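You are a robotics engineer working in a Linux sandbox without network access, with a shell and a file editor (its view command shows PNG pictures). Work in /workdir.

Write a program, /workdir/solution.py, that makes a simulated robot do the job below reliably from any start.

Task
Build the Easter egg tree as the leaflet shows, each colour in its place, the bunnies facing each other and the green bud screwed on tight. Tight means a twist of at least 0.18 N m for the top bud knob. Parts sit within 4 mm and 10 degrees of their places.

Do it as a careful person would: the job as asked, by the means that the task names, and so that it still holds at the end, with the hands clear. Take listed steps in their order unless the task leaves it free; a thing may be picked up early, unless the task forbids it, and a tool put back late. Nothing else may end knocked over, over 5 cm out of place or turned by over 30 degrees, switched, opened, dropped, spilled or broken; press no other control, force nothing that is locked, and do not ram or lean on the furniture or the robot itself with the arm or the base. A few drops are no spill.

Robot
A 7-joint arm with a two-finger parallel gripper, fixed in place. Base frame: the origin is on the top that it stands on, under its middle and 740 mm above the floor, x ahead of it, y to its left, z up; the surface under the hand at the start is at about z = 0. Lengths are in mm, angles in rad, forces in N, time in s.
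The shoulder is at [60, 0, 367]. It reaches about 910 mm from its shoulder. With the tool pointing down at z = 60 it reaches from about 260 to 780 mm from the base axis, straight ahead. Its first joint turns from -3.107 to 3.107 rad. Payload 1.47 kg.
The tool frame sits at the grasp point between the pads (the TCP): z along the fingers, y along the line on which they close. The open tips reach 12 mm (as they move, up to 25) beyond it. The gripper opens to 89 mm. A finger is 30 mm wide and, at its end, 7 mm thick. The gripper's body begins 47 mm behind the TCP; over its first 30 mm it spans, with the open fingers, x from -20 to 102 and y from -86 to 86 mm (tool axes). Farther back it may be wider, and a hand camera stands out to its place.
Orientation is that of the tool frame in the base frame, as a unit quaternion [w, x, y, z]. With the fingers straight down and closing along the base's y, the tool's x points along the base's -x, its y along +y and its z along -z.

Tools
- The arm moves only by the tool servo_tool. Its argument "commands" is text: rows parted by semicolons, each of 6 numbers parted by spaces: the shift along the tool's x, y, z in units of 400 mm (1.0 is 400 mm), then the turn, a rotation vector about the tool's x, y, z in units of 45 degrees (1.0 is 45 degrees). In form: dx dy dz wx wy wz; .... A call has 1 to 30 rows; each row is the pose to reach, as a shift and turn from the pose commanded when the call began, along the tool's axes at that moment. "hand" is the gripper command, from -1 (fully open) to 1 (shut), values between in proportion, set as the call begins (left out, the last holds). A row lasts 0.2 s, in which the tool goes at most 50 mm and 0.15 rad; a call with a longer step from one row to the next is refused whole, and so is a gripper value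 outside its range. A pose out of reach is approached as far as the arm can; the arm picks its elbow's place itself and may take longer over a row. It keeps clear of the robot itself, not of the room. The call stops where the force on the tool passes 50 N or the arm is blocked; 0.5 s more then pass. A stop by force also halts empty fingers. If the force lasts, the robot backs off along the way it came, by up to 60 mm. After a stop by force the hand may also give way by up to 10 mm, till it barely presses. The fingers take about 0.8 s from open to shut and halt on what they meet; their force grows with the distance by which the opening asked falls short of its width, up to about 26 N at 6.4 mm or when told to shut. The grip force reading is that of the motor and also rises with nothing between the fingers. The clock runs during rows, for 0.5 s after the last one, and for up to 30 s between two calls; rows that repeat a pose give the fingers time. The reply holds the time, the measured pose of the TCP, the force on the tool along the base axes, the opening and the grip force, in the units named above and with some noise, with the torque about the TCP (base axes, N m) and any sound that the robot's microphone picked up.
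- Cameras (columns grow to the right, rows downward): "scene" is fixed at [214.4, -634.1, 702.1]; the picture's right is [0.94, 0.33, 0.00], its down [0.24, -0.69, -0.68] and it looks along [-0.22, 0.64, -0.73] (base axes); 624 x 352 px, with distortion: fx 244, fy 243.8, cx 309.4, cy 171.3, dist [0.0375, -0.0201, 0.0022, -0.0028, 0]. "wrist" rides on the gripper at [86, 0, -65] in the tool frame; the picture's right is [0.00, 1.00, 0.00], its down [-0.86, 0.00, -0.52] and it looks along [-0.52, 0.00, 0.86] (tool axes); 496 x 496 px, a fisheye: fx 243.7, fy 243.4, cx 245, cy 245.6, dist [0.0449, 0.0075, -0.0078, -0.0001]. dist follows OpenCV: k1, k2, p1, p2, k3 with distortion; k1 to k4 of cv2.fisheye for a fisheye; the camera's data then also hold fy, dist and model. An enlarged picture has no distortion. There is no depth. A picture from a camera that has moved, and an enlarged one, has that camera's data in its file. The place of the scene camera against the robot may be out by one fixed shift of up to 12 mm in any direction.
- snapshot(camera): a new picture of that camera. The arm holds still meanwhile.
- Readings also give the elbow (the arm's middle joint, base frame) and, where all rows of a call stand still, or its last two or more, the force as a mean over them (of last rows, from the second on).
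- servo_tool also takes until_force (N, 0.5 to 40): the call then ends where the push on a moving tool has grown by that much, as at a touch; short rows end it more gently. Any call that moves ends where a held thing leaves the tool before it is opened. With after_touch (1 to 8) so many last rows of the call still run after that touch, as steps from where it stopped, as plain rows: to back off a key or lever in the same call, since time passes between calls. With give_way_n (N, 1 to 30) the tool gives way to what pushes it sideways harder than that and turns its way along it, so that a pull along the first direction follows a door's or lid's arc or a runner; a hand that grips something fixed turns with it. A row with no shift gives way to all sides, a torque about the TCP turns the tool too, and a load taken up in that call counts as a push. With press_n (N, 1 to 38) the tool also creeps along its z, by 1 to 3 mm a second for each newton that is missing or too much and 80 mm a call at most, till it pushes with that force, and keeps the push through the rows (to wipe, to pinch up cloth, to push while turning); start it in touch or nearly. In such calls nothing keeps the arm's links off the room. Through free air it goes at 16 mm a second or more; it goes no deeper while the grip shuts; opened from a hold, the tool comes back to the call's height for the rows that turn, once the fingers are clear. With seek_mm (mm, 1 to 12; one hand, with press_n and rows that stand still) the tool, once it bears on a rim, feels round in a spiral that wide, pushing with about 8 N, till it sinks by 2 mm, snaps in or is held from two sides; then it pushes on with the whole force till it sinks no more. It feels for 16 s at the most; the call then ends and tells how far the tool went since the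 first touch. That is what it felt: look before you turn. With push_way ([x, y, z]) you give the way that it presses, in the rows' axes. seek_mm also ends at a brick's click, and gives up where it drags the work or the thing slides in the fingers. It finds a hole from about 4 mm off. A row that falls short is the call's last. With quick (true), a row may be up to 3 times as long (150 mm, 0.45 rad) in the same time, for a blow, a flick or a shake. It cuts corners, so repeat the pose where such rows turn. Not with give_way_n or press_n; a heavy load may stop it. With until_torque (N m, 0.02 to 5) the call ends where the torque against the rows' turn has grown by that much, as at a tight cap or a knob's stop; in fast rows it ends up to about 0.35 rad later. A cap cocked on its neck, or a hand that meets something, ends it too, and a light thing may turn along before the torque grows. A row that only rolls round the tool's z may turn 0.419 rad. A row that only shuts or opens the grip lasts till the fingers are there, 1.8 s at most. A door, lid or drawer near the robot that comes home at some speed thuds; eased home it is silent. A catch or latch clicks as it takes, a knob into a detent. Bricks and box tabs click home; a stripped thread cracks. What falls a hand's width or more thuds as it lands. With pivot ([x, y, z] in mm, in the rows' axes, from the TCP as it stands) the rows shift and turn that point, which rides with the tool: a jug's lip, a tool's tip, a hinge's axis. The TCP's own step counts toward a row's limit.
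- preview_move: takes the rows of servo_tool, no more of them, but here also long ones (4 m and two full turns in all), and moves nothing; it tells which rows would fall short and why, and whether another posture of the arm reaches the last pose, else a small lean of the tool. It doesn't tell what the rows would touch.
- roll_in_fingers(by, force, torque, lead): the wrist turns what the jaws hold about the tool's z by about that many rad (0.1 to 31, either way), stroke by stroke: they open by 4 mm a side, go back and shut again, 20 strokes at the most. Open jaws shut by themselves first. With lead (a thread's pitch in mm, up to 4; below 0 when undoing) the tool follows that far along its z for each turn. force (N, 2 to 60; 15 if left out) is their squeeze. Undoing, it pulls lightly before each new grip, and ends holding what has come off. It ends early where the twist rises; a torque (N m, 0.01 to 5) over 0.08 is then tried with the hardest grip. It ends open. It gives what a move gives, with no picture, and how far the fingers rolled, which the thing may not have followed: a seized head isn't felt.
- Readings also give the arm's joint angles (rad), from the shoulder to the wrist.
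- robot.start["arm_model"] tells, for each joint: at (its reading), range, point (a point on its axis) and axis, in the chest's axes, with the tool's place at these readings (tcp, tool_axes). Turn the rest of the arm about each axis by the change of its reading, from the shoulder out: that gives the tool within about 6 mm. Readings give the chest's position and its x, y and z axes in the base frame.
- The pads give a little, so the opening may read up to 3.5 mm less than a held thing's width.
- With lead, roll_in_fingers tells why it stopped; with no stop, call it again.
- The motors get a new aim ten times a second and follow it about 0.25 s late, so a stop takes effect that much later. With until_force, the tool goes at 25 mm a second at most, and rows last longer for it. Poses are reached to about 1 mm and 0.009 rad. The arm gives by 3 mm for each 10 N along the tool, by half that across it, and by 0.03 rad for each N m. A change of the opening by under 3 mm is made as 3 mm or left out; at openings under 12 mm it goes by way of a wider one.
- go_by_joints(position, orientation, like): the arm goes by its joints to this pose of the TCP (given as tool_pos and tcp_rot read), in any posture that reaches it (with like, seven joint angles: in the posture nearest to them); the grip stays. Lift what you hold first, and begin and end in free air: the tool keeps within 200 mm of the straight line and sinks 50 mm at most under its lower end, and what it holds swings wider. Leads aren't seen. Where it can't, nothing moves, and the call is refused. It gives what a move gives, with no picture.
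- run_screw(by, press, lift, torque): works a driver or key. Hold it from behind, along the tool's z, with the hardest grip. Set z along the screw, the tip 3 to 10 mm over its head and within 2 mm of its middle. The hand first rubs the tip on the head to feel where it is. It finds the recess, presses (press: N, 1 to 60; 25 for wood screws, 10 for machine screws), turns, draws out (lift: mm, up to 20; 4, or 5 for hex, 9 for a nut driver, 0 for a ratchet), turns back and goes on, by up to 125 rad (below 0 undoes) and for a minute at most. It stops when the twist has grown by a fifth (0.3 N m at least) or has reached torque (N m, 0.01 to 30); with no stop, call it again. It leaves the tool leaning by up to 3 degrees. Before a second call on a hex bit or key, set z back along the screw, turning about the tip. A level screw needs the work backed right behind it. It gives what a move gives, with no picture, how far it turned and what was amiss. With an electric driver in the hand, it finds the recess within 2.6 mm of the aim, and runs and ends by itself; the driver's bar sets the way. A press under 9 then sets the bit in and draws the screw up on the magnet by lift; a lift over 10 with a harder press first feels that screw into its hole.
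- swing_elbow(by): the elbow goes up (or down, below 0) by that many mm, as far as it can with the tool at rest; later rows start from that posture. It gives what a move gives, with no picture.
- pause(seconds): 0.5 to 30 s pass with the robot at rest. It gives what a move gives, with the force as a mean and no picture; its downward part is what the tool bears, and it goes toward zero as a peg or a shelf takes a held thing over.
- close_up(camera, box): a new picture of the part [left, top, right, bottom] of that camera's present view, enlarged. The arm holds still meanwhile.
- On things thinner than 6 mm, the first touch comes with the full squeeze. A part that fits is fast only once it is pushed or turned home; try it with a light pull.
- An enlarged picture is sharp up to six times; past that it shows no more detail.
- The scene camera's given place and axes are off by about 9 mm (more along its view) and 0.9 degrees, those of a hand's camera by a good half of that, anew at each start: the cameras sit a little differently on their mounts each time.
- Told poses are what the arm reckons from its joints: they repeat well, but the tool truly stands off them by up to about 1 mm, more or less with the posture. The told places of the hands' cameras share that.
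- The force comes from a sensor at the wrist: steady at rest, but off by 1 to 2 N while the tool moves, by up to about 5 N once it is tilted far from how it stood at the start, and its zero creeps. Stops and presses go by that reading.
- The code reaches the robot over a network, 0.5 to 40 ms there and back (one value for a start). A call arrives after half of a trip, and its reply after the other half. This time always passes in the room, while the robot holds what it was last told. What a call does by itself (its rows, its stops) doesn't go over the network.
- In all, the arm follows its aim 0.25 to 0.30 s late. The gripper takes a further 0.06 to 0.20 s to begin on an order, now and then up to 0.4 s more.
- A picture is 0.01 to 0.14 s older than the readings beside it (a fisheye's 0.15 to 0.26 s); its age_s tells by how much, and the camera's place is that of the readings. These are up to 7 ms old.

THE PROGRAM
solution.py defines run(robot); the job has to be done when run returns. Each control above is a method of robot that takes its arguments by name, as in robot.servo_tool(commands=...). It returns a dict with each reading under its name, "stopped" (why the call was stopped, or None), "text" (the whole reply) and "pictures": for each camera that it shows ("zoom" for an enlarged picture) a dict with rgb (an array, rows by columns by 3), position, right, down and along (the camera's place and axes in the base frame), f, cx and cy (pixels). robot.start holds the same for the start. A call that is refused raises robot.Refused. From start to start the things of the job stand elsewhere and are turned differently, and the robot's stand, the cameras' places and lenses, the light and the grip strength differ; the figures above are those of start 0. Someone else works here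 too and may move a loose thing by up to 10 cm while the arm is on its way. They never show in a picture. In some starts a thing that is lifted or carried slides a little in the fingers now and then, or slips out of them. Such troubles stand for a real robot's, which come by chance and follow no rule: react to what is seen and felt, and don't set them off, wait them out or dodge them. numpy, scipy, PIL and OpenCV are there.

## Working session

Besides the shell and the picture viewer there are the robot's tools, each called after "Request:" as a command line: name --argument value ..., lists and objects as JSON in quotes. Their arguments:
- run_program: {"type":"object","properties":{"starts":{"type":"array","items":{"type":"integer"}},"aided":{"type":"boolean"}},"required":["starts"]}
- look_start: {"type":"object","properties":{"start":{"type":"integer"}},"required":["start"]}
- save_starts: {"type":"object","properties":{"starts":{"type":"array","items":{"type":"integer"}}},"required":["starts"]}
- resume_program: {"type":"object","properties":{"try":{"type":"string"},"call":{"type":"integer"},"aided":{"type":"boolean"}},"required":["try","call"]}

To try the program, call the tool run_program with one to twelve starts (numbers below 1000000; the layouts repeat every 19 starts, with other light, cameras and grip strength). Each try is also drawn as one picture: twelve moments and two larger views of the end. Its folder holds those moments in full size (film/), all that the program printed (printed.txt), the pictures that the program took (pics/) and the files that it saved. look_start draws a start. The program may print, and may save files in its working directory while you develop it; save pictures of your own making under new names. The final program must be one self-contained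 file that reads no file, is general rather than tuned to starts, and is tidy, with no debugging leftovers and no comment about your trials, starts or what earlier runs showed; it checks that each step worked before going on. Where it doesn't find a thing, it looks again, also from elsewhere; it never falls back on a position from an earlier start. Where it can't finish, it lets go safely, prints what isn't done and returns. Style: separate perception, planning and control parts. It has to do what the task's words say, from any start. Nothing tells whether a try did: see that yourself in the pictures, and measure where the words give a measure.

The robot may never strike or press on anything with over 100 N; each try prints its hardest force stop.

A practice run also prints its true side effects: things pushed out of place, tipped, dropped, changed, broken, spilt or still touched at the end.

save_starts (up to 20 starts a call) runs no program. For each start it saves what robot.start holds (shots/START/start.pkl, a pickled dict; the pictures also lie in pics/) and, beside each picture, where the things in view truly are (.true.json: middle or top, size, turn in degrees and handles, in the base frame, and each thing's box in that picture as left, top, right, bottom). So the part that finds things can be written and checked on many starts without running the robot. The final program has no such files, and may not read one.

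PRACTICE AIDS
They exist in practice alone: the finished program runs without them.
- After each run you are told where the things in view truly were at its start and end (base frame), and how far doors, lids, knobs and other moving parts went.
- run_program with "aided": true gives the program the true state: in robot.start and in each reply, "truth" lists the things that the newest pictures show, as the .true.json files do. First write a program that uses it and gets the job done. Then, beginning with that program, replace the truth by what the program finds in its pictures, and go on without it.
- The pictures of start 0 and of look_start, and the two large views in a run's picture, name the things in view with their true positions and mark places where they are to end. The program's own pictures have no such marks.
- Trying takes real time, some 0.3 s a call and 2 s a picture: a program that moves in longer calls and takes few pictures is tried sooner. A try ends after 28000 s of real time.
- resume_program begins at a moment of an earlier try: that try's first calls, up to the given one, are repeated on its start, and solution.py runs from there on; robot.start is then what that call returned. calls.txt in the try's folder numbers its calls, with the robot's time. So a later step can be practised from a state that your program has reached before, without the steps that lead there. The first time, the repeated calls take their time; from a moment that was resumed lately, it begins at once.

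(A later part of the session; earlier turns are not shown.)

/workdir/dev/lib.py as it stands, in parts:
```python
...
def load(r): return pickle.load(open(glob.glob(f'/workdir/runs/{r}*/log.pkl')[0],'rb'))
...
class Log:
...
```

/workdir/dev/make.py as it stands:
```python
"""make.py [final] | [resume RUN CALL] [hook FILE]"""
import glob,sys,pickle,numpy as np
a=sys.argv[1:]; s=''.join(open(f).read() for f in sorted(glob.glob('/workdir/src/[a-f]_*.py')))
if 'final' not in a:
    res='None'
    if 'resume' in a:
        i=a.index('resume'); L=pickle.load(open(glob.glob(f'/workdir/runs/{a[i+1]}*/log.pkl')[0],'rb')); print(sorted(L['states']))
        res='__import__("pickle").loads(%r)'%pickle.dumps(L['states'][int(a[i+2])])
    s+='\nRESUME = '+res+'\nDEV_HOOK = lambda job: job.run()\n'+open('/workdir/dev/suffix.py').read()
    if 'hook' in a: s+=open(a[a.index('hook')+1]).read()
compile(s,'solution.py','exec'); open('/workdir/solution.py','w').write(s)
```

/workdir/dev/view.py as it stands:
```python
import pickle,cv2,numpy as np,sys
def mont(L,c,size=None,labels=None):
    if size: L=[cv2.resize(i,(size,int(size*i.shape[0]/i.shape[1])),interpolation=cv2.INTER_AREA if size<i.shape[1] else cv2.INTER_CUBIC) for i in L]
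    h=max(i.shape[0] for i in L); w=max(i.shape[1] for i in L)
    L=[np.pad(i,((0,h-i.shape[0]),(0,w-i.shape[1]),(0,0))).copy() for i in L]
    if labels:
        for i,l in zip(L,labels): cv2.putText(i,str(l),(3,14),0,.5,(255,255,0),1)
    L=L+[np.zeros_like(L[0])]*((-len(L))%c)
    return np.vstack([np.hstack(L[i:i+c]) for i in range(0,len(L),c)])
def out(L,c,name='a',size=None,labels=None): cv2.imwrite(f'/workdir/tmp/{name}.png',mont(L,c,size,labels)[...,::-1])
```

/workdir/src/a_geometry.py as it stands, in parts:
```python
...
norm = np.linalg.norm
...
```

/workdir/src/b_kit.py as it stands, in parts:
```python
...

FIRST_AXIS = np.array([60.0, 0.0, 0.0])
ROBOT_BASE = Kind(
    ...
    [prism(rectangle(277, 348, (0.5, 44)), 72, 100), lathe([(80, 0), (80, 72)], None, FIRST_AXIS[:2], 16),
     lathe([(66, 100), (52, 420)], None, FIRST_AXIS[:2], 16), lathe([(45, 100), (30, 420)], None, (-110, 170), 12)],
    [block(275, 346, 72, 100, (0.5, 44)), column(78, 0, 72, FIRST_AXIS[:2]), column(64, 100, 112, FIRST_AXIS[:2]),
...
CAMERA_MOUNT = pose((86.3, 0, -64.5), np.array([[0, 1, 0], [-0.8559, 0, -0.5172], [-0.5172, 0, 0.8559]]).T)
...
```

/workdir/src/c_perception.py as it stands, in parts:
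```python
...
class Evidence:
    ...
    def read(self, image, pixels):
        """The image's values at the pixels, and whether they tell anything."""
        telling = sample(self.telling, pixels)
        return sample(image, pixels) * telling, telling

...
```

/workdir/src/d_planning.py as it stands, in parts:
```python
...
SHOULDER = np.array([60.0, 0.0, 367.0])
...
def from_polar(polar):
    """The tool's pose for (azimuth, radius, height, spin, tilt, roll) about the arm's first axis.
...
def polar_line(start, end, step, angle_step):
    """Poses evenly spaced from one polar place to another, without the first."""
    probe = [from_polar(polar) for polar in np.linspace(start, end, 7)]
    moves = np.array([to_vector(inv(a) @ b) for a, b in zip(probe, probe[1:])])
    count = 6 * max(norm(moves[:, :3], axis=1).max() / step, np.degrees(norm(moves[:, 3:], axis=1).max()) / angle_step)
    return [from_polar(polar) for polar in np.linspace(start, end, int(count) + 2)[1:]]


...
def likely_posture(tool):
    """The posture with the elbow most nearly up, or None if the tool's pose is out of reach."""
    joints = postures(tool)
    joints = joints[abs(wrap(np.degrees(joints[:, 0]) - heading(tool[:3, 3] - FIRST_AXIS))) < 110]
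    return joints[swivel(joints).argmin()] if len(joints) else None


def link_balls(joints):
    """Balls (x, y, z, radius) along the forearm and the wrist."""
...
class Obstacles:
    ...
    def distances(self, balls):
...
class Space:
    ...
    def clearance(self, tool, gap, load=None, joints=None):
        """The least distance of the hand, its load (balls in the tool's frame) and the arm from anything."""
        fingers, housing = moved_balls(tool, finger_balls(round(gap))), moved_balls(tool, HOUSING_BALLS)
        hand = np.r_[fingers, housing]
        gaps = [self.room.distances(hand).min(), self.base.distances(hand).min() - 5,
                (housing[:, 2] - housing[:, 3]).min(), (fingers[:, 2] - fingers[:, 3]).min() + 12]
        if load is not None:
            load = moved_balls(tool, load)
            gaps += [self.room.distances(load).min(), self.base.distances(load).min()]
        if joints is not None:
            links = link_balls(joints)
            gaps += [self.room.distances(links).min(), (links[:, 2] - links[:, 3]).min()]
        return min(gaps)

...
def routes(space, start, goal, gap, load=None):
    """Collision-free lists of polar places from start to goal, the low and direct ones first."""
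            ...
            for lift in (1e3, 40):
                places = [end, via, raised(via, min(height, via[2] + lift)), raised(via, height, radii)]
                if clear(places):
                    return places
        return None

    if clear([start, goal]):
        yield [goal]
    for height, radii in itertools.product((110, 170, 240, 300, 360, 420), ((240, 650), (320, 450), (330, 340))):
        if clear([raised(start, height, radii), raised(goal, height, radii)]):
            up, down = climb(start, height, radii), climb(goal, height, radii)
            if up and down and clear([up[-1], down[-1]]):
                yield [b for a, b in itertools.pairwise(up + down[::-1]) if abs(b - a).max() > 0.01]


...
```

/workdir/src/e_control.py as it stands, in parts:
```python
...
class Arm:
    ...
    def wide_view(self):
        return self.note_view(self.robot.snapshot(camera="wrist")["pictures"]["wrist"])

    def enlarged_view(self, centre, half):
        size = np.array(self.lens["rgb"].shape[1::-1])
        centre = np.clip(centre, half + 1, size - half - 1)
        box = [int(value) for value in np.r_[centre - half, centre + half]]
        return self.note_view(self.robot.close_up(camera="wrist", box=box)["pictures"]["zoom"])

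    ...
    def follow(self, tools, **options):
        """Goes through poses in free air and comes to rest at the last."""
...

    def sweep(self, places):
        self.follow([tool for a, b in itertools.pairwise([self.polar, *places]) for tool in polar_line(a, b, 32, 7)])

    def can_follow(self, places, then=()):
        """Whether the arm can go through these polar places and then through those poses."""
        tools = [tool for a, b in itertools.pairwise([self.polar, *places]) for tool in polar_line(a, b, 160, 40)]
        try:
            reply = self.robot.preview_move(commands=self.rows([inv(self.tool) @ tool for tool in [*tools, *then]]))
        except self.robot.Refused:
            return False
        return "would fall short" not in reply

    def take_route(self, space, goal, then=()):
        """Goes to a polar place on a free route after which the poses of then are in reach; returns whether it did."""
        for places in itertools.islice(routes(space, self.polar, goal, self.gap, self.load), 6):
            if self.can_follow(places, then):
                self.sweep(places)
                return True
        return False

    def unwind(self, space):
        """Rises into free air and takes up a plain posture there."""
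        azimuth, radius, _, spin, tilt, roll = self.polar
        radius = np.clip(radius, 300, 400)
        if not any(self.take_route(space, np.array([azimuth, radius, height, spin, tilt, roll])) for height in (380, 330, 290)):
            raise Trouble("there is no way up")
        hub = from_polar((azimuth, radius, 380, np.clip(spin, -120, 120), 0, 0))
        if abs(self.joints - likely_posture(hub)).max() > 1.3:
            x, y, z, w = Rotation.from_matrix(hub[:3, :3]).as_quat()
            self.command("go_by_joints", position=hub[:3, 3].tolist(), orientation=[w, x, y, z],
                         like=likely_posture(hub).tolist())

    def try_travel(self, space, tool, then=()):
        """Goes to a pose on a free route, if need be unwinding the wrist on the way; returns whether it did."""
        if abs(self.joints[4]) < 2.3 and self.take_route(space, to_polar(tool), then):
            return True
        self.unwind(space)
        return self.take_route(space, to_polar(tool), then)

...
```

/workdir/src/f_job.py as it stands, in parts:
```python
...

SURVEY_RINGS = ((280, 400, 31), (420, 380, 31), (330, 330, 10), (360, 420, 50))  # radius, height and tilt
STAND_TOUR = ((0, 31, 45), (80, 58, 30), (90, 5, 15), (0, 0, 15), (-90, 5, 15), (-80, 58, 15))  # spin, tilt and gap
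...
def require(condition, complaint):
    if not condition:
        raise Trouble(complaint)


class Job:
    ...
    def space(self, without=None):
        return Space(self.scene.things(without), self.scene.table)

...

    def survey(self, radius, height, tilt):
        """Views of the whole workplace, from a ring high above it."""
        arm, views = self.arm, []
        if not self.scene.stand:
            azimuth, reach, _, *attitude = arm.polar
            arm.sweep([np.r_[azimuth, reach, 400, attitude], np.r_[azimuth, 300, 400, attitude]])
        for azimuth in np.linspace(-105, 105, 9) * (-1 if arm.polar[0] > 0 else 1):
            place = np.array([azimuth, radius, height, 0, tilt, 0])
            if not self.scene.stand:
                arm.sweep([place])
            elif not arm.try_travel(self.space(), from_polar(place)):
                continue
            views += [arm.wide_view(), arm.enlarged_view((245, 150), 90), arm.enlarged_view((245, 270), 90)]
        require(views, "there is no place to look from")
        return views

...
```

```bash
cd /workdir; dev/n 029
```

```text
== 029_start1
[31] ODD ["out of reach, approached as far as the arm can: row 2 (row 2: the arm would meet the robot's body; short by 22.0 mm and 0.087 rad)"]
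[31] TROUBLE in look_round a move fell short
[32] ODD ["out of reach, approached as far as the arm can: row 2 (row 2: the arm would meet the robot's body; short by 5.0 mm and 0.0 rad)"]
[33] ODD ["out of reach, approached as far as the arm can: row 1 (row 1: the arm would meet the robot's body; short by 30.0 mm and 0.105 rad)"]
[33] TROUBLE in look_round a move fell short
[34] ODD ["out of reach, approached as far as the arm can: row 2 (row 2: the arm would meet the robot's body; short by 5.0 mm and 0.0 rad)"]
[35] ODD ["out of reach, approached as far as the arm can: row 1 (row 1: the arm would meet the robot's body; short by 30.0 mm and 0.105 rad)"]
[35] TROUBLE in look_round a move fell short
[36] ODD ["out of reach, approached as far as the arm can: row 2 (row 2: the arm would meet the robot's body; short by 5.0 mm and 0.0 rad)"]
[37] ODD ["out of reach, approached as far as the arm can: row 1 (row 1: the arm would meet the robot's body; short by 30.0 mm and 0.105 rad)"]
[37] TROUBLE in look_round a move fell short
[38] ODD ["out of reach, approached as far as the arm can: row 2 (row 2: the arm would meet the robot's body; short by 5.0 mm and 0.0 rad)"]
[39] ODD ["out of reach, approached as far as the arm can: row 1 (row 1: the arm would meet the robot's body; short by 30.0 mm and 0.105 rad)"]
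[39] TROUBLE in look_round a move fell short
[40] ODD ["out of reach, approached as far as the arm can: row 2 (row 2: the arm would meet the robot's body; short by 5.0 mm and 0.0 rad)"]
[41] ODD ["out of reach, approached as far as the arm can: row 1 (row 1: the arm would meet the robot's body; short by 30.0 mm and 0.105 rad)"]
[41] TROUBLE in look_round a move fell short
[42] ODD ["out of reach, approached as far as the arm can: row 2 (row 2: the arm would meet the robot's body; short by 5.0 mm and 0.0 rad)"]
[43] ODD ["out of reach, approached as far as the arm can: row 1 (row 1: the arm would meet the robot's body; short by 30.0 mm and 0.105 rad)"]
[43] TROUBLE in look_round a move fell short
[44] ODD ["out of reach, approached as far as the arm can: row 2 (row 2: the arm would meet the robot's body; short by 5.0 mm and 0.0 rad)"]
[45] ODD ["out of reach, approached as far as the arm can: row 1 (row 1: the arm would meet the robot's body; short by 30.0 mm and 0.105 rad)"]
[45] TROUBLE in look_round a move fell short
```

```bash
cd /workdir; python3 - <<'E'
exec(open('/workdir/dev/lib.py').read())
for r in ('029','011_start1','011_start4','014'):
    L=load(r); print(r)
    for i,c in enumerate(L['calls'][:(33 if r=='029' else 40)]):
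        if c[0]=='servo_tool' and (r=='029' or any('reach' in l for l in c[2]['text'].split('\n'))): print(i+1,c[2]['tool_pos'],np.round(c[2]['joint angles'],2),c[2]['elbow'],[l[-60:] for l in c[2]['text'].split('\n') if 'reach' in l])
G=Log.__new__(Log); L=load('029'); out([cv2.imdecode(np.frombuffer(L['pics'][i]['rgb'],np.uint8),1) for i in (1,10,19)]+[cv2.imread(f)[...,::-1] for f in sorted(glob.glob('/workdir/runs/029*/film/*.png'))[8:9]],4,'a',450)
E
```

```text
029
2 [239.4, -241.9, 400.8] [-1.02 -0.62  0.06  2.38  0.04  1.38  2.17] [-3.0, 110.1, 636.0] []
3 [-11.1, -271.5, 401.1] [-1.61 -1.24 -0.15  2.84 -0.25  1.    0.21] [62.1, 260.0, 511.9] []
7 [115.0, -274.1, 399.9] [-1.48 -1.24  0.09  2.86  0.13  0.98 -0.1 ] [42.1, 259.1, 513.1] []
11 [230.5, -221.5, 400.7] [-1.37 -1.29  0.3   2.83  0.5   1.09 -0.41] [21.9, 266.0, 495.2] []
15 [310.5, -123.6, 399.7] [-1.27 -1.42  0.46  2.8   0.79  1.31 -0.68] [-0.9, 277.0, 456.1] []
19 [339.8, 0.0, 399.3] [-1.17 -1.6   0.52  2.76  1.    1.6  -0.88] [-30.0, 280.8, 403.9] []
23 [310.6, 123.6, 400.5] [-1.09 -1.79  0.48  2.72  1.13  1.95 -1.05] [-56.0, 274.2, 347.9] []
27 [230.1, 220.7, 400.2] [-1.1  -1.98  0.32  2.69  1.24  2.37 -1.22] [-56.0, 264.9, 297.9] []
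31 [206.2, 238.0, 399.6] [-1.15 -2.02  0.25  2.68  1.26  2.49 -1.26] [-44.8, 266.0, 287.0] ["would meet the robot's body; short by 22.0 mm and 0.087 rad)"]
32 [214.0, 249.3, 400.9] [-1.14 -2.02  0.29  2.66  1.32  2.48 -1.22] [-45.2, 265.9, 286.0] ["rm would meet the robot's body; short by 5.0 mm and 0.0 rad)"]
33 [213.8, 249.3, 400.8] [-1.14 -2.02  0.28  2.66  1.32  2.48 -1.22] [-45.2, 265.9, 286.0] ["would meet the robot's body; short by 30.0 mm and 0.105 rad)"]
011_start1Traceback (most recent call last):
  File "<stdin>", line 4, in <module>
TypeError: list indices must be integers or slices, not str
```

View /workdir/tmp/a.png

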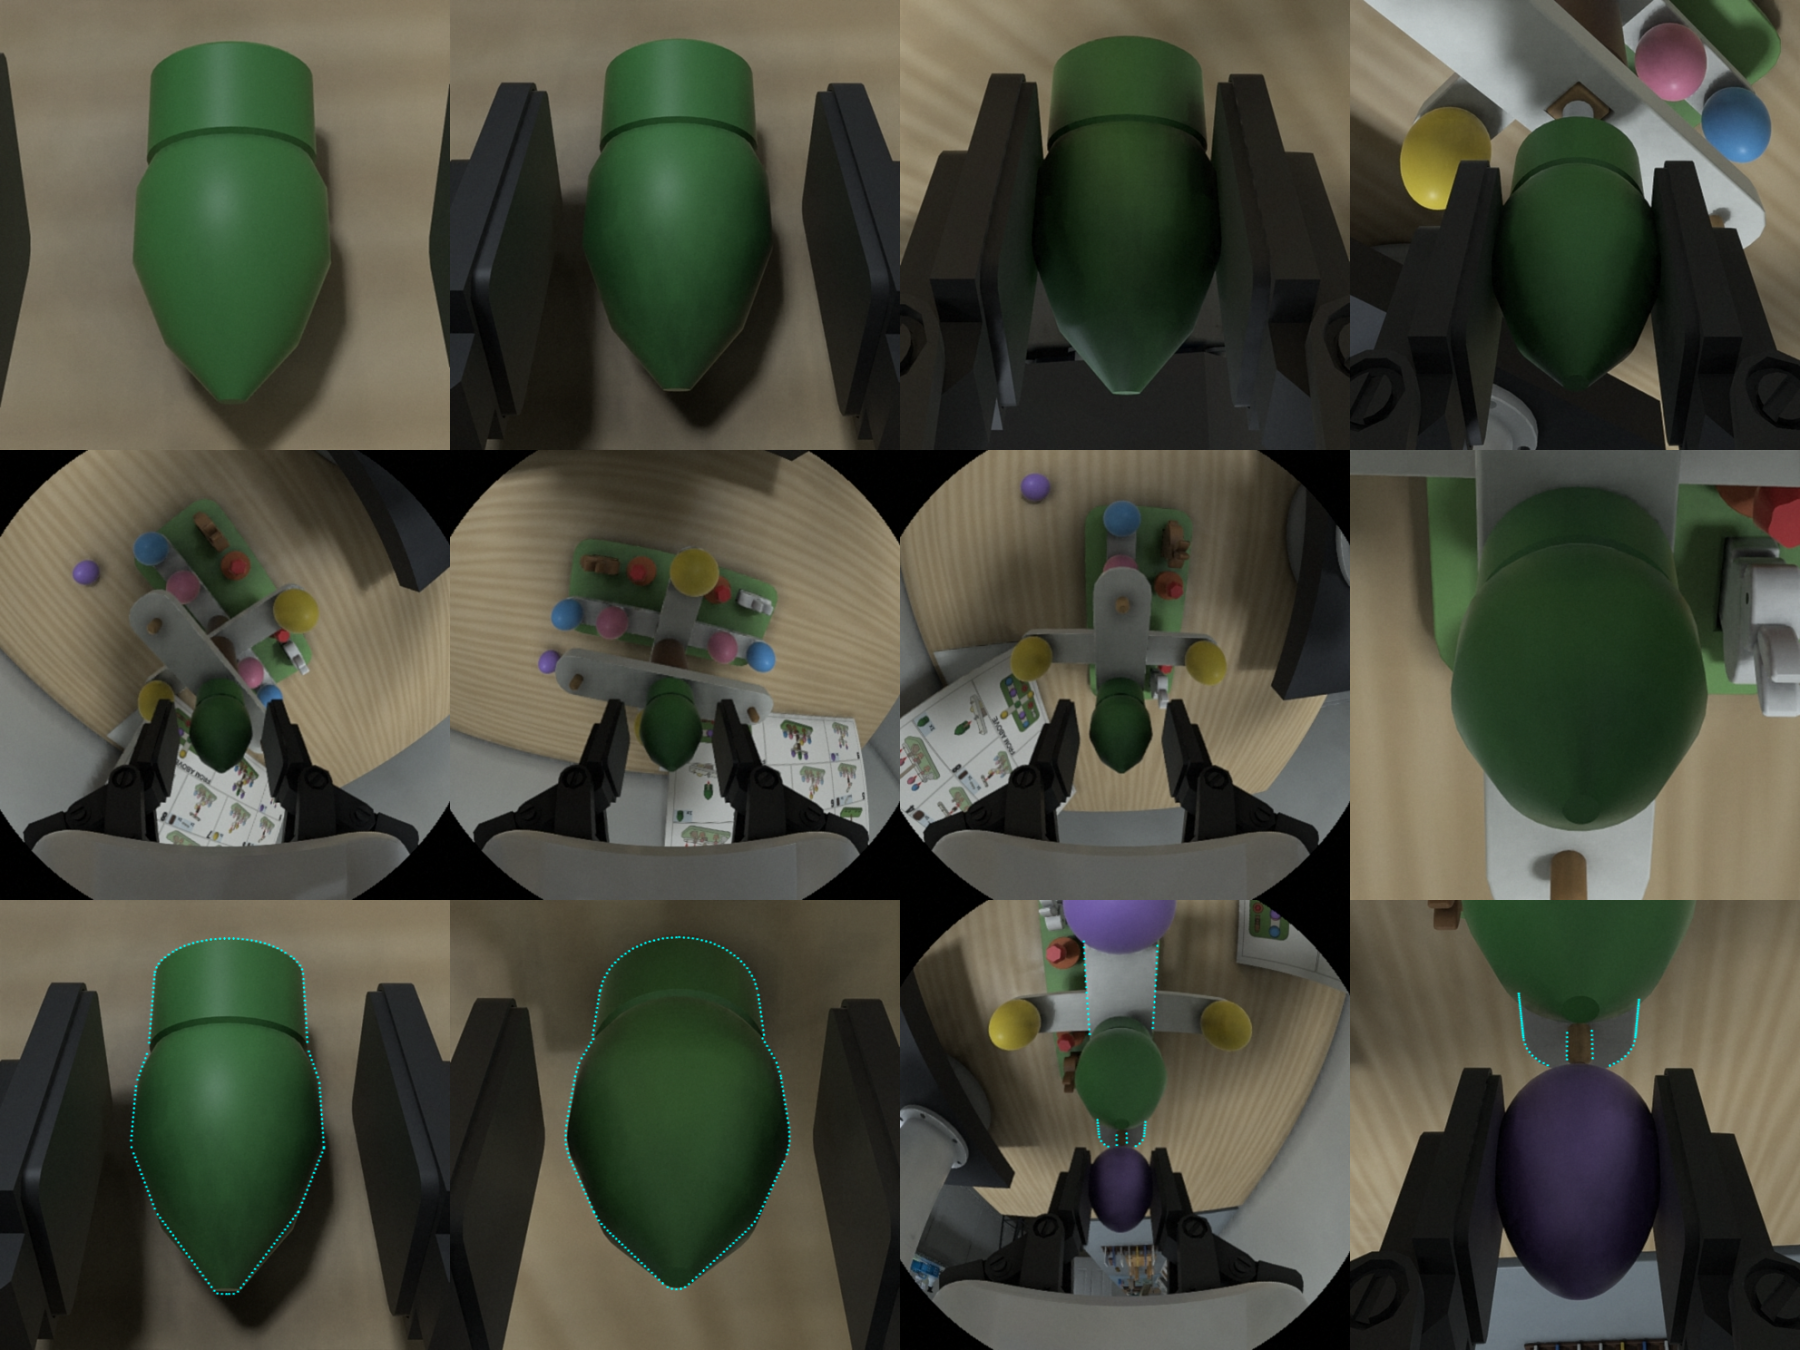

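```bash
cd /workdir; python3 - <<'E'
exec(open('/workdir/dev/lib.py').read())
for p in [(280,400,0,31),(300,380,0,0),(340,380,0,0),(360,380,0,0),(400,380,0,0),(360,400,0,15),(400,400,0,15),(430,400,0,31),(340,400,90,31),(360,400,90,31),(360,400,-90,31),(350,400,120,31),(350,400,140,31),(330,340,0,0),(330,420,0,0),(330,360,0,45),(330,240,0,45)]:
    T=from_polar((0,*p,0)); j=likely_posture(T); b=link_balls(j); print(p,j,'elbow',b[0,:3]-[60,0,0],'cam',(T@CAMERA_MOUNT)[:3,3]-[60,0,0])
E
python3 - <<'E'
import pickle,glob,numpy as np
for s in range(19):
    st=pickle.load(open(f'/workdir/shots/{s}/start.pkl','rb')); print(s,st['tool_pos'],np.round(st['joint angles'],1))
E
```

```text
(280, 400, 0, 31) [-0.   -1.23 -0.    2.86 -0.    0.97  0.  ] elbow [-258.65    0.    514.32] cam [320.75   0.   499.74]
(300, 380, 0, 0) [-0.   -0.62 -0.    2.44 -0.    1.32  0.  ] elbow [-127.04    0.    636.2 ] cam [386.3   0.  444.5]
(340, 380, 0, 0) [-0.   -0.47 -0.    2.34 -0.    1.28  0.  ] elbow [-86.28   0.   651.89] cam [426.3   0.  444.5]
(360, 380, 0, 0) [-0.   -0.4  -0.    2.28 -0.    1.26  0.  ] elbow [-65.85   0.   657.29] cam [446.3   0.  444.5]
(400, 380, 0, 0) [-0.   -0.26 -0.    2.16 -0.    1.24  0.  ] elbow [-25.25   0.   663.59] cam [486.3   0.  444.5]
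(360, 400, 0, 15) [-0.   -0.62 -0.    2.46 -0.    1.04  0.  ] elbow [-128.1     0.    635.69] cam [426.67   0.   484.64]
(400, 400, 0, 15) [-0.   -0.47 -0.    2.36 -0.    0.99  0.  ] elbow [-86.97   0.   651.68] cam [466.67   0.   484.64]
(430, 400, 0, 31) [-0.   -0.54 -0.    2.54 -0.    0.6   0.  ] elbow [-105.93    0.    645.18] cam [470.75   0.   499.74]
(340, 400, 90, 31) [-0.26 -0.39 -0.07  2.26  0.49  1.46 -2.  ] elbow [-60.43  12.27 658.21] cam [340.    40.75 499.74]
(360, 400, 90, 31) [-0.28 -0.32 -0.05  2.21  0.5   1.45 -2.  ] elbow [-41.12   9.2  661.67] cam [360.    40.75 499.74]
(360, 400, -90, 31) [ 0.28 -0.32  0.05  2.21 -0.5   1.45  2.  ] elbow [-41.12  -9.2  661.67] cam [360.   -40.75 499.74]
(350, 400, 120, 31) [-0.29 -0.15  0.02  2.01  0.38  1.68 -2.4 ] elbow [  7.43  -0.98 664.57] cam [329.62  35.29 499.74]
(350, 400, 140, 31) [ 0.59 -0.08 -0.75  1.9   0.23  1.77 -2.6 ] elbow [ 33.1  -20.86 662.08] cam [318.78  26.2  499.74]
(330, 340, 0, 0) [-0.   -0.49 -0.    2.46 -0.    1.17  0.  ] elbow [-91.41   0.   650.28] cam [416.3   0.  404.5]
(330, 420, 0, 0) [-0.   -0.51 -0.    2.25 -0.    1.4   0.  ] elbow [-96.67   0.   648.53] cam [416.3   0.  484.5]
(330, 360, 0, 45) [-0.   -1.15 -0.    3.1  -0.    0.41  0.  ] elbow [-245.26    0.    535.68] cam [345.41   0.   466.63]
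(330, 240, 0, 45) [ 1.28 -0.7  -0.87  3.13  1.13 -0.83 -1.  ] elbow [  -7.87 -167.91  612.66] cam [345.41   0.   346.63]
0 [146.0, 329.7, 296.1] [ 1.2 -0.4  0.1  2.5  0.1  1.  -1.9]
1 [285.8, -304.8, 300.5] [-1.  -0.3  0.1  2.4  0.   1.   2.2]
2 [413.6, -189.4, 301.9] [-1.1 -0.2  0.6  2.3  0.2  1.   2.5]
3 [448.2, 255.6, 289.2] [ 0.5  0.   0.1  2.1 -0.   1.  -2.6]
4 [295.6, -233.6, 352.4] [-0.9 -0.5  0.1  2.4  0.   1.2  2.3]
5 [294.5, 307.7, 292.2] [ 0.8 -0.2  0.1  2.4  0.   1.  -2.2]
6 [369.9, -257.4, 282.7] [-0.8 -0.2  0.1  2.4  0.   1.   2.4]
7 [462.4, 17.6, 278.2] [ 1.4 -0.6 -1.2  2.3 -0.6  1.1 -2.6]
8 [410.3, -5.4, 353.6] [-1.4 -1.   1.   2.3  0.7  1.5  2.4]
9 [81.7, 486.3, 327.2] [ 1.4  0.1  0.1  2.  -0.   1.1 -1.6]
10 [444.8, 246.1, 282.0] [ 0.5  0.   0.1  2.2  0.   1.  -2.6]
11 [255.3, 464.1, 281.4] [ 1.1  0.2  0.1  2.  -0.   1.  -2. ]
12 [355.7, 131.8, 326.8] [ 1.  -0.6 -0.5  2.5 -0.3  1.2 -2.5]
13 [492.5, 206.8, 272.2] [ 0.2  0.1  0.3  2.1 -0.   1.  -2.7]
14 [238.1, 468.3, 281.1] [ 1.1  0.1  0.1  2.  -0.   1.  -1.9]
15 [451.9, 100.2, 340.7] [ 1.6 -0.7 -1.1  2.2 -0.6  1.3 -2.4]
16 [268.8, -442.9, 315.3] [-1.1  0.1 -0.   2.   0.   1.1  2. ]
17 [462.8, -2.1, 266.4] [ 1.4 -0.7 -1.3  2.3 -0.7  1.1 -2.6]
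18 [453.4, 94.7, 332.0] [ 1.6 -0.7 -1.1  2.2 -0.6  1.3 -2.4]
```

```bash
cd /workdir; cat > dev/ed.py <<'E'
class F:
    def __init__(s,c):
        import glob; s.p=glob.glob(f'/workdir/src/{c}_*.py')[0]; s.s=open(s.p).read()
    def rep(s,a,b):
        assert s.s.count(a)>=1,('missing',a); s.s=s.s.replace(a,b); open(s.p,'w').write(s.s); return s
    def cut(s,a,b,new):
        i=s.s.index(a); j=s.s.index(b,i); s.s=s.s[:i]+new+s.s[j:]; open(s.p,'w').write(s.s); return s
E
python3 - <<'E'
exec(open('/workdir/dev/ed.py').read())
F('b').rep('FIRST_AXIS = np.array([60.0, 0.0, 0.0])','FIRST_AXIS, POLE = np.array([60.0, 0.0, 0.0]), (-110.0, 170.0)').rep('(-110, 170)','POLE')
F('d').rep('''            gaps += [self.room.distances(links).min(), (links[:, 2] - links[:, 3]).min()]
''','''            upper_arm = np.linspace(SHOULDER, links[0, :3], 6)
            gaps += [self.room.distances(links).min(), (links[:, 2] - links[:, 3]).min(),
                     norm(upper_arm[:, :2] - POLE, axis=1).min() - 110]
''').rep("((240, 650), (320, 450), (330, 340))","((240, 650), (330, 450), (340, 350), (430, 450))")
F('e').rep("np.clip(radius, 300, 400)","np.clip(radius, 345, 400)")
F('f').rep("SURVEY_RINGS = ((280, 400, 31), (420, 380, 31), (330, 330, 10), (360, 420, 50))  # radius, height and tilt",
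"SURVEY_RINGS = ((350, 400, 90, 31), (420, 330, -90, 31), (380, 330, 0, 10), (340, 380, -110, 50))  # radius, height, spin, tilt").cut(
"    def survey(self","        require(views, \"there is no place",'''    def survey(self, radius, height, spin, tilt):
        """Views of the whole workplace, from a ring high above it."""
        arm, views = self.arm, []
        azimuth, reach, _, *attitude = arm.polar
        if not self.scene.stand:
            arm.sweep([np.r_[azimuth, reach, height, attitude], np.r_[azimuth, radius, height, attitude]])
        for azimuth in np.linspace(-110, 110, 10) * (-1 if azimuth > 0 else 1):
            place = np.array([azimuth, radius, height, spin * (1 if attitude[0] > 0 else -1), tilt, 0])
            if not self.scene.stand:
                arm.sweep([place])
            elif not arm.try_travel(self.space(), from_polar(place)):
                continue
            views += [arm.wide_view(), arm.enlarged_view((160, 215), 90), arm.enlarged_view((330, 215), 90)]
''')
E
python3 dev/make.py
```

```text
(no output)
```

Request:
run_program --starts '[1]'

```text
start 1: the program ran to its end; ended at 40 s after 53 calls; force stops 0; side effects: none; picture: runs/030_start1/film.png
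truly, at the start (base frame, mm): tree stand middle [277.0, -117.0, 97.0], turned -141.0 degrees; short trunk sleeve middle [602.0, 40.0, 11.0], turned -49.0 degrees; long branch middle [431.0, 29.0, 12.0], turned -55.0 degrees; painted egg middle [-106.0, -401.0, 21.0], turned -71.0 degrees; painted egg middle [156.0, -345.0, 21.0], turned 44.0 degrees; painted egg middle [52.0, -387.0, 21.0], turned 47.0 degrees; painted egg middle [431.0, -454.0, 21.0], turned 109.0 degrees; long trunk sleeve middle [267.0, 194.0, 25.0], turned -43.0 degrees; medium branch middle [529.0, 256.0, 12.0], turned -80.0 degrees; painted egg middle [129.0, -571.0, 21.0], turned 62.0 degrees; painted egg middle [119.0, -224.0, 21.0], turned 82.0 degrees; long trunk sleeve middle [421.0, -126.0, 25.0], turned 14.0 degrees; short branch middle [494.0, 80.0, 12.0], turned -51.0 degrees; painted egg middle [207.0, -516.0, 21.0], turned 30.0 degrees; wooden bunny middle [235.0, -370.0, 38.0], turned -158.0 degrees; potted wooden tulip middle [366.0, -218.0, 31.0], turned -151.0 degrees
truly, at the end (base frame, mm): tree stand middle [277.0, -117.0, 97.0], turned -141.0 degrees; short trunk sleeve middle [602.0, 40.0, 11.0], turned -49.0 degrees; long branch middle [431.0, 29.0, 12.0], turned -55.0 degrees; painted egg middle [-106.0, -401.0, 21.0], turned -71.0 degrees; painted egg middle [156.0, -345.0, 21.0], turned 44.0 degrees; painted egg middle [52.0, -387.0, 21.0], turned 47.0 degrees; painted egg middle [431.0, -454.0, 21.0], turned 109.0 degrees; long trunk sleeve middle [267.0, 194.0, 25.0], turned -43.0 degrees; medium branch middle [529.0, 256.0, 12.0], turned -80.0 degrees; painted egg middle [129.0, -571.0, 21.0], turned 62.0 degrees; painted egg middle [119.0, -224.0, 21.0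], turned 82.0 degrees; long trunk sleeve middle [421.0, -126.0, 25.0], turned 14.0 degrees; short branch middle [494.0, 80.0, 12.0], turned -51.0 degrees; painted egg middle [207.0, -516.0, 21.0], turned 30.0 degrees; wooden bunny middle [235.0, -370.0, 38.0], turned -158.0 degrees; potted wooden tulip middle [366.0, -218.0, 31.0], turned -151.0 degrees
Setback: a move fell short.
Setback: a move fell short.
Setback: a move fell short.
Setback: a move fell short.
Setback: a move fell short.
Setback: a move fell short.
Setback: a move fell short.
Setback: a move fell short.
Not done: tulip, tulip, white bunny, brown bunny, short sleeve, long branch, pink egg, pink egg, blue egg, blue egg, long sleeve, medium branch, yellow egg, yellow egg, long sleeve, short branch, bud, purple egg, purple egg, tightening the bud
53 calls 28 pics 31s (robot 31s)
```

```bash
cd /workdir; dev/n 030 | head -50
```

```text
== 030_start1
[39] ODD ["out of reach, approached as far as the arm can: row 4 (row 4: the arm would meet the robot's body; short by 6.0 mm and 0.017 rad)"]
[39] TROUBLE in look_round a move fell short
[41] ODD ["out of reach, approached as far as the arm can: row 1 (row 1: the arm would meet the robot's body; short by 18.0 mm and 0.052 rad)"]
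[41] TROUBLE in look_round a move fell short
[43] ODD ["out of reach, approached as far as the arm can: row 1 (row 1: the arm would meet the robot's body; short by 18.0 mm and 0.052 rad)"]
[43] TROUBLE in look_round a move fell short
[45] ODD ["out of reach, approached as far as the arm can: row 1 (row 1: the arm would meet the robot's body; short by 17.0 mm and 0.052 rad)"]
[45] TROUBLE in look_round a move fell short
[47] ODD ["out of reach, approached as far as the arm can: row 1 (row 1: the arm would meet the robot's body; short by 18.0 mm and 0.052 rad)"]
[47] TROUBLE in look_round a move fell short
[49] ODD ["out of reach, approached as far as the arm can: row 1 (row 1: the arm would meet the robot's body; short by 17.0 mm and 0.052 rad)"]
[49] TROUBLE in look_round a move fell short
[51] ODD ["out of reach, approached as far as the arm can: row 1 (row 1: the arm would meet the robot's body; short by 17.0 mm and 0.052 rad)"]
[51] TROUBLE in look_round a move fell short
[53] ODD ["out of reach, approached as far as the arm can: row 1 (row 1: the arm would meet the robot's body; short by 17.0 mm and 0.052 rad)"]
[53] TROUBLE in look_round a move fell short
```

```bash
cd /workdir; python3 - <<'E'
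exec(open('/workdir/dev/lib.py').read())
L=load('030')
for i,c in enumerate(L['calls'][:41]):
    if c[0]=='servo_tool': print(i+1,c[2]['tool_pos'],np.round(c[2]['joint angles'],2),c[2]['elbow'])
out([cv2.imdecode(np.frombuffer(L['pics'][i]['rgb'],np.uint8),1) for i in (1,2,3,25)]+[cv2.imread(f)[...,::-1] for f in sorted(glob.glob('/workdir/runs/030*/film/*.png'))[4:12:2]],4,'a',450)
E
```

```text
2 [268.8, -282.2, 400.2] [-1.03 -0.44  0.08  2.25  0.04  1.33  2.18] [24.0, 68.1, 655.0]
3 [-57.9, -329.8, 401.7] [-1.35 -0.35 -0.19  2.22 -0.56  1.52  2.07] [38.1, 50.0, 659.9]
7 [88.0, -350.0, 400.7] [-1.18 -0.35  0.02  2.23 -0.5   1.46  2.01] [42.1, 47.1, 660.1]
11 [230.7, -307.7, 400.0] [-0.97 -0.35  0.21  2.23 -0.45  1.44  1.96] [38.9, 50.0, 660.2]
15 [341.5, -208.6, 400.3] [-0.76 -0.39  0.38  2.25 -0.38  1.4   1.89] [26.1, 60.0, 657.1]
19 [404.0, -74.2, 400.1] [-0.57 -0.43  0.58  2.25 -0.31  1.37  1.82] [6.0, 68.8, 651.9]
23 [401.5, 75.1, 400.8] [-0.33 -0.51  0.73  2.26 -0.21  1.34  1.73] [-31.0, 68.2, 641.9]
27 [340.8, 209.6, 399.4] [-0.08 -0.6   0.85  2.26 -0.12  1.32  1.64] [-72.0, 49.9, 628.9]
31 [228.1, 306.2, 400.6] [ 0.32 -0.62  0.86  2.26 -0.08  1.32  1.6 ] [-89.0, -7.2, 625.0]
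35 [86.7, 348.8, 399.9] [ 0.99 -0.49  0.7   2.26 -0.24  1.34  1.76] [-25.0, -67.0, 645.0]
39 [-26.6, 339.3, 399.4] [ 1.52 -0.42  0.53  2.25 -0.33  1.38  1.84] [29.9, -76.0, 652.8]
40 [-25.9, 338.0, 401.0] [ 1.52 -0.42  0.53  2.25 -0.33  1.38  1.84] [30.1, -77.8, 653.1]
41 [-25.9, 338.1, 401.0] [ 1.52 -0.42  0.53  2.25 -0.33  1.38  1.84] [30.1, -77.8, 653.1]
```

View /workdir/tmp/a.png

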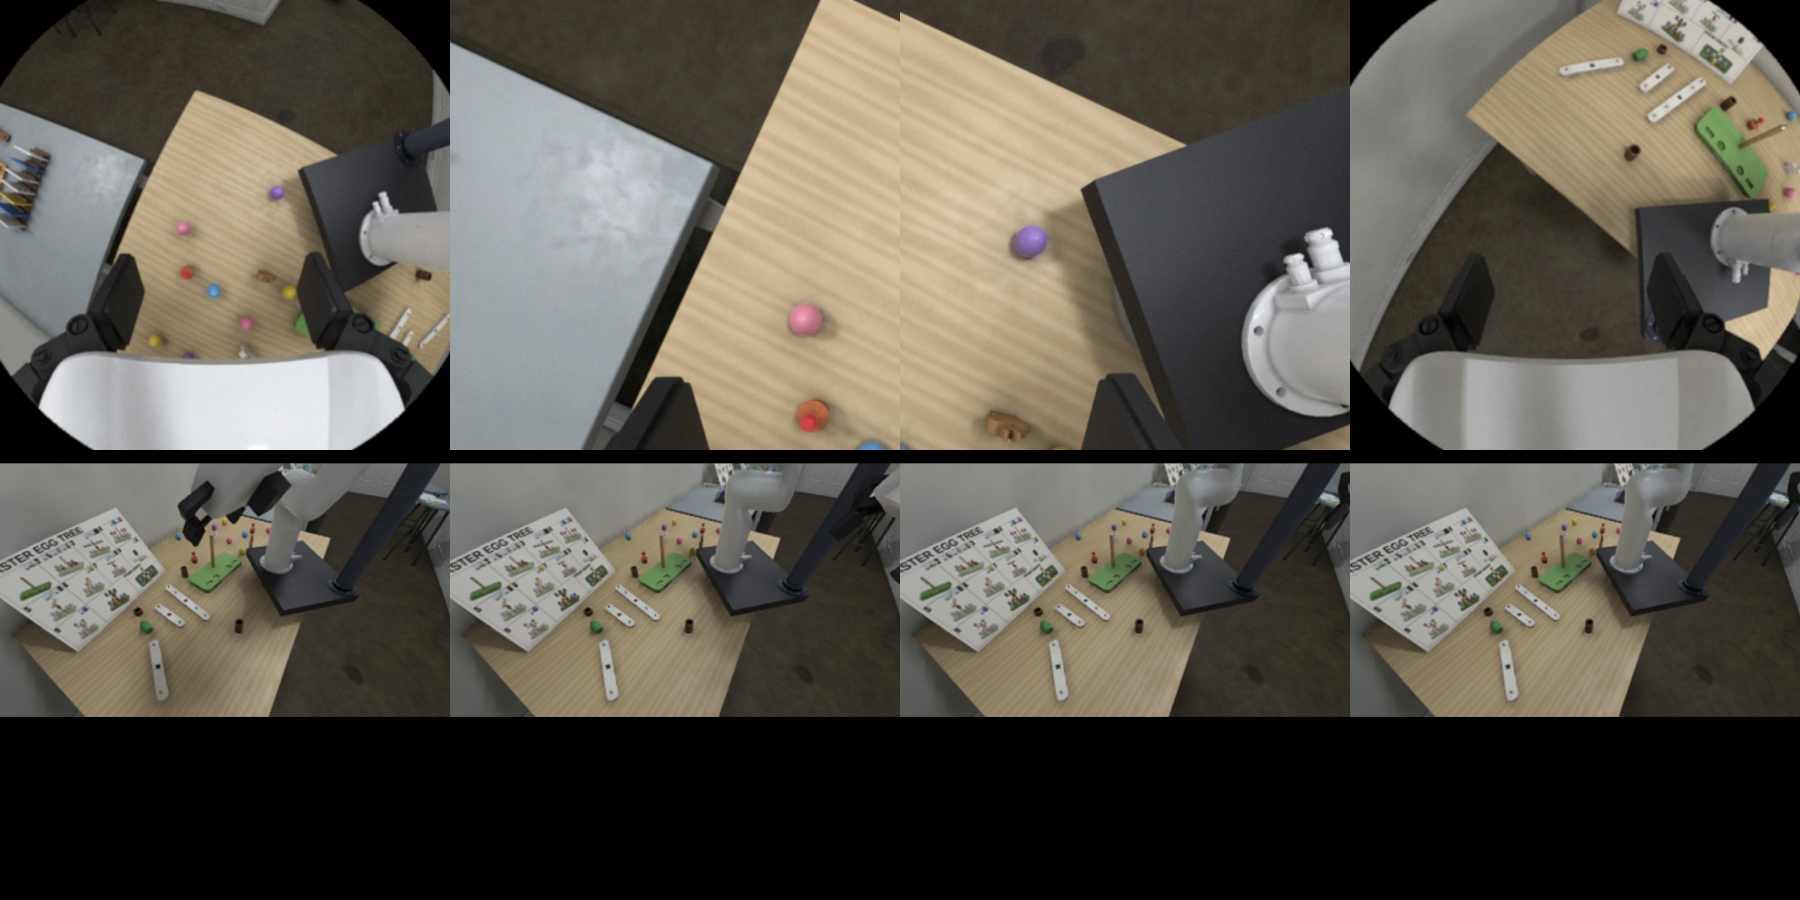

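```bash
cd /workdir; python3 - <<'E'
exec(open('/workdir/dev/ed.py').read())
F('d').rep('''            upper_arm = np.linspace(SHOULDER, links[0, :3], 6)
            gaps += [self.room.distances(links).min(), (links[:, 2] - links[:, 3]).min(),
                     norm(upper_arm[:, :2] - POLE, axis=1).min() - 110]
''','''            whole_arm = np.r_[np.linspace(SHOULDER, links[0, :3], 6), links[:, :3]]
            gaps += [self.room.distances(links).min(), (links[:, 2] - links[:, 3]).min(),
                     norm(whole_arm[:, :2] - POLE, axis=1).min() - 110]
''')
F('e').rep('''    def take_route(self, space, goal, then=()):
        """Goes to a polar place on a free route after which the poses of then are in reach; returns whether it did."""
        for places in itertools.islice(routes(space, self.polar, goal, self.gap, self.load), 6):
            if self.can_follow(places, then):
                self.sweep(places)
                return True
        return False
''','''    def try_sweep(self, places, then=()):
        """Goes through polar places if they, and after them the poses of then, are in reach; returns whether it did."""
        possible = self.can_follow(places, then)
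        if possible:
            self.follow([tool for a, b in itertools.pairwise([self.polar, *places]) for tool in polar_line(a, b, 32, 7)])
        return possible

    def take_route(self, space, goal, then=()):
        """Goes to a polar place on a free route; returns whether it did."""
        options = routes(space, self.polar, goal, self.gap, self.load)
        return any(self.try_sweep(places, then) for places in itertools.islice(options, 6))
''').cut("    def sweep(self","    def can_follow","")
F('f').rep("(420, 330, -90, 31), (380, 330, 0, 10), (340, 380, -110, 50)","(420, 330, -90, 31), (380, 330, 0, 10), (350, 380, 120, 50)").cut(
"        if not self.scene.stand:\n            arm.sweep([np.r_","        require(views, \"there is no place",'''        if not self.scene.stand:
            arm.try_sweep([np.r_[azimuth, reach, height, attitude], np.r_[azimuth, radius, height, attitude]])
        for azimuth in np.linspace(-116, 100, 10)[::-1 if azimuth > 0 else 1]:
            place = np.array([azimuth, radius, height, spin, tilt, 0])
            if arm.try_travel(self.space(), from_polar(place)) if self.scene.stand else arm.try_sweep([place]):
                views += [arm.wide_view(), arm.enlarged_view((160, 215), 90), arm.enlarged_view((330, 215), 90)]
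''')
E
python3 dev/make.py
```

```text
(no output)
```

Request:
run_program --starts '[1]'

```text
start 1: the program ran to its end; ended at 173 s after 150 calls; force stops 0; side effects: none; picture: runs/031_start1/film.png
truly, at the start (base frame, mm): tree stand middle [277.0, -117.0, 97.0], turned -141.0 degrees; short trunk sleeve middle [602.0, 40.0, 11.0], turned -49.0 degrees; long branch middle [431.0, 29.0, 12.0], turned -55.0 degrees; painted egg middle [-106.0, -401.0, 21.0], turned -71.0 degrees; painted egg middle [156.0, -345.0, 21.0], turned 44.0 degrees; painted egg middle [52.0, -387.0, 21.0], turned 47.0 degrees; painted egg middle [431.0, -454.0, 21.0], turned 109.0 degrees; long trunk sleeve middle [267.0, 194.0, 25.0], turned -43.0 degrees; medium branch middle [529.0, 256.0, 12.0], turned -80.0 degrees; painted egg middle [129.0, -571.0, 21.0], turned 62.0 degrees; painted egg middle [119.0, -224.0, 21.0], turned 82.0 degrees; long trunk sleeve middle [421.0, -126.0, 25.0], turned 14.0 degrees; short branch middle [494.0, 80.0, 12.0], turned -51.0 degrees; painted egg middle [207.0, -516.0, 21.0], turned 30.0 degrees; wooden bunny middle [235.0, -370.0, 38.0], turned -158.0 degrees; potted wooden tulip middle [366.0, -218.0, 31.0], turned -151.0 degrees
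truly, at the end (base frame, mm): tree stand middle [277.0, -117.0, 97.0], turned -141.0 degrees; short trunk sleeve middle [602.0, 40.0, 11.0], turned -49.0 degrees; long branch middle [431.0, 29.0, 12.0], turned -55.0 degrees; painted egg middle [-106.0, -401.0, 21.0], turned -71.0 degrees; painted egg middle [156.0, -345.0, 21.0], turned 44.0 degrees; painted egg middle [52.0, -387.0, 21.0], turned 47.0 degrees; painted egg middle [431.0, -454.0, 21.0], turned 109.0 degrees; long trunk sleeve middle [267.0, 194.0, 25.0], turned -43.0 degrees; medium branch middle [529.0, 256.0, 12.0], turned -80.0 degrees; painted egg middle [119.0, -224.0, 21.0], turned 82.0 degrees; long trunk sleeve middle [421.0, -126.0, 25.0], turned 14.0 degrees; short branch middle [494.0, 80.0, 12.0], turned -51.0 degrees; painted egg middle [-108.0, -175.0, 21.0], turned 127.0 degrees; wooden bunny middle [235.0, -370.0, 38.0], turned -158.0 degrees; potted wooden tulip middle [222.0, -117.0, 46.0], turned -172.0 degrees; wooden bunny middle [59.0, -264.0, 38.0], turned -124.0 degrees
Setback: there is no way up.
Setback: there is no way up.
Setback: there is no way up.
Setback: there is no way up.
Setback: there is no way up.
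Setback: there is no way up.
Setback: there is no way up.
Setback: there is no way up.
Not done: white bunny, brown bunny, short sleeve, long branch, pink egg, pink egg, blue egg, blue egg, long sleeve, medium branch, yellow egg, yellow egg, long sleeve, short branch, bud, purple egg, purple egg, tightening the bud
150 calls 58 pics 125s (robot 76s)
```

```bash
cd /workdir; dev/n 031 | head -50
```

```text
== 031_start1
[77] LOOKED mount [ 0.5  6.4 -5.3 -0.3  0.4  0.4] found 19 of 19 ['bud']
[102]  #58 track_held tulip [ 0. -0.  0. -0. -0.  0.] s0.40 !
[102] SLID tulip 1.4 mm 6.0 deg s0.79
[150] TROUBLE in choose there is no way up
[150] TROUBLE in look_round there is no way up
[150] TROUBLE in look_round there is no way up
[150] TROUBLE in look_round there is no way up
[150] TROUBLE in look_round there is no way up
[150] TROUBLE in look_round there is no way up
[150] TROUBLE in look_round there is no way up
[150] TROUBLE in look_round there is no way up
```

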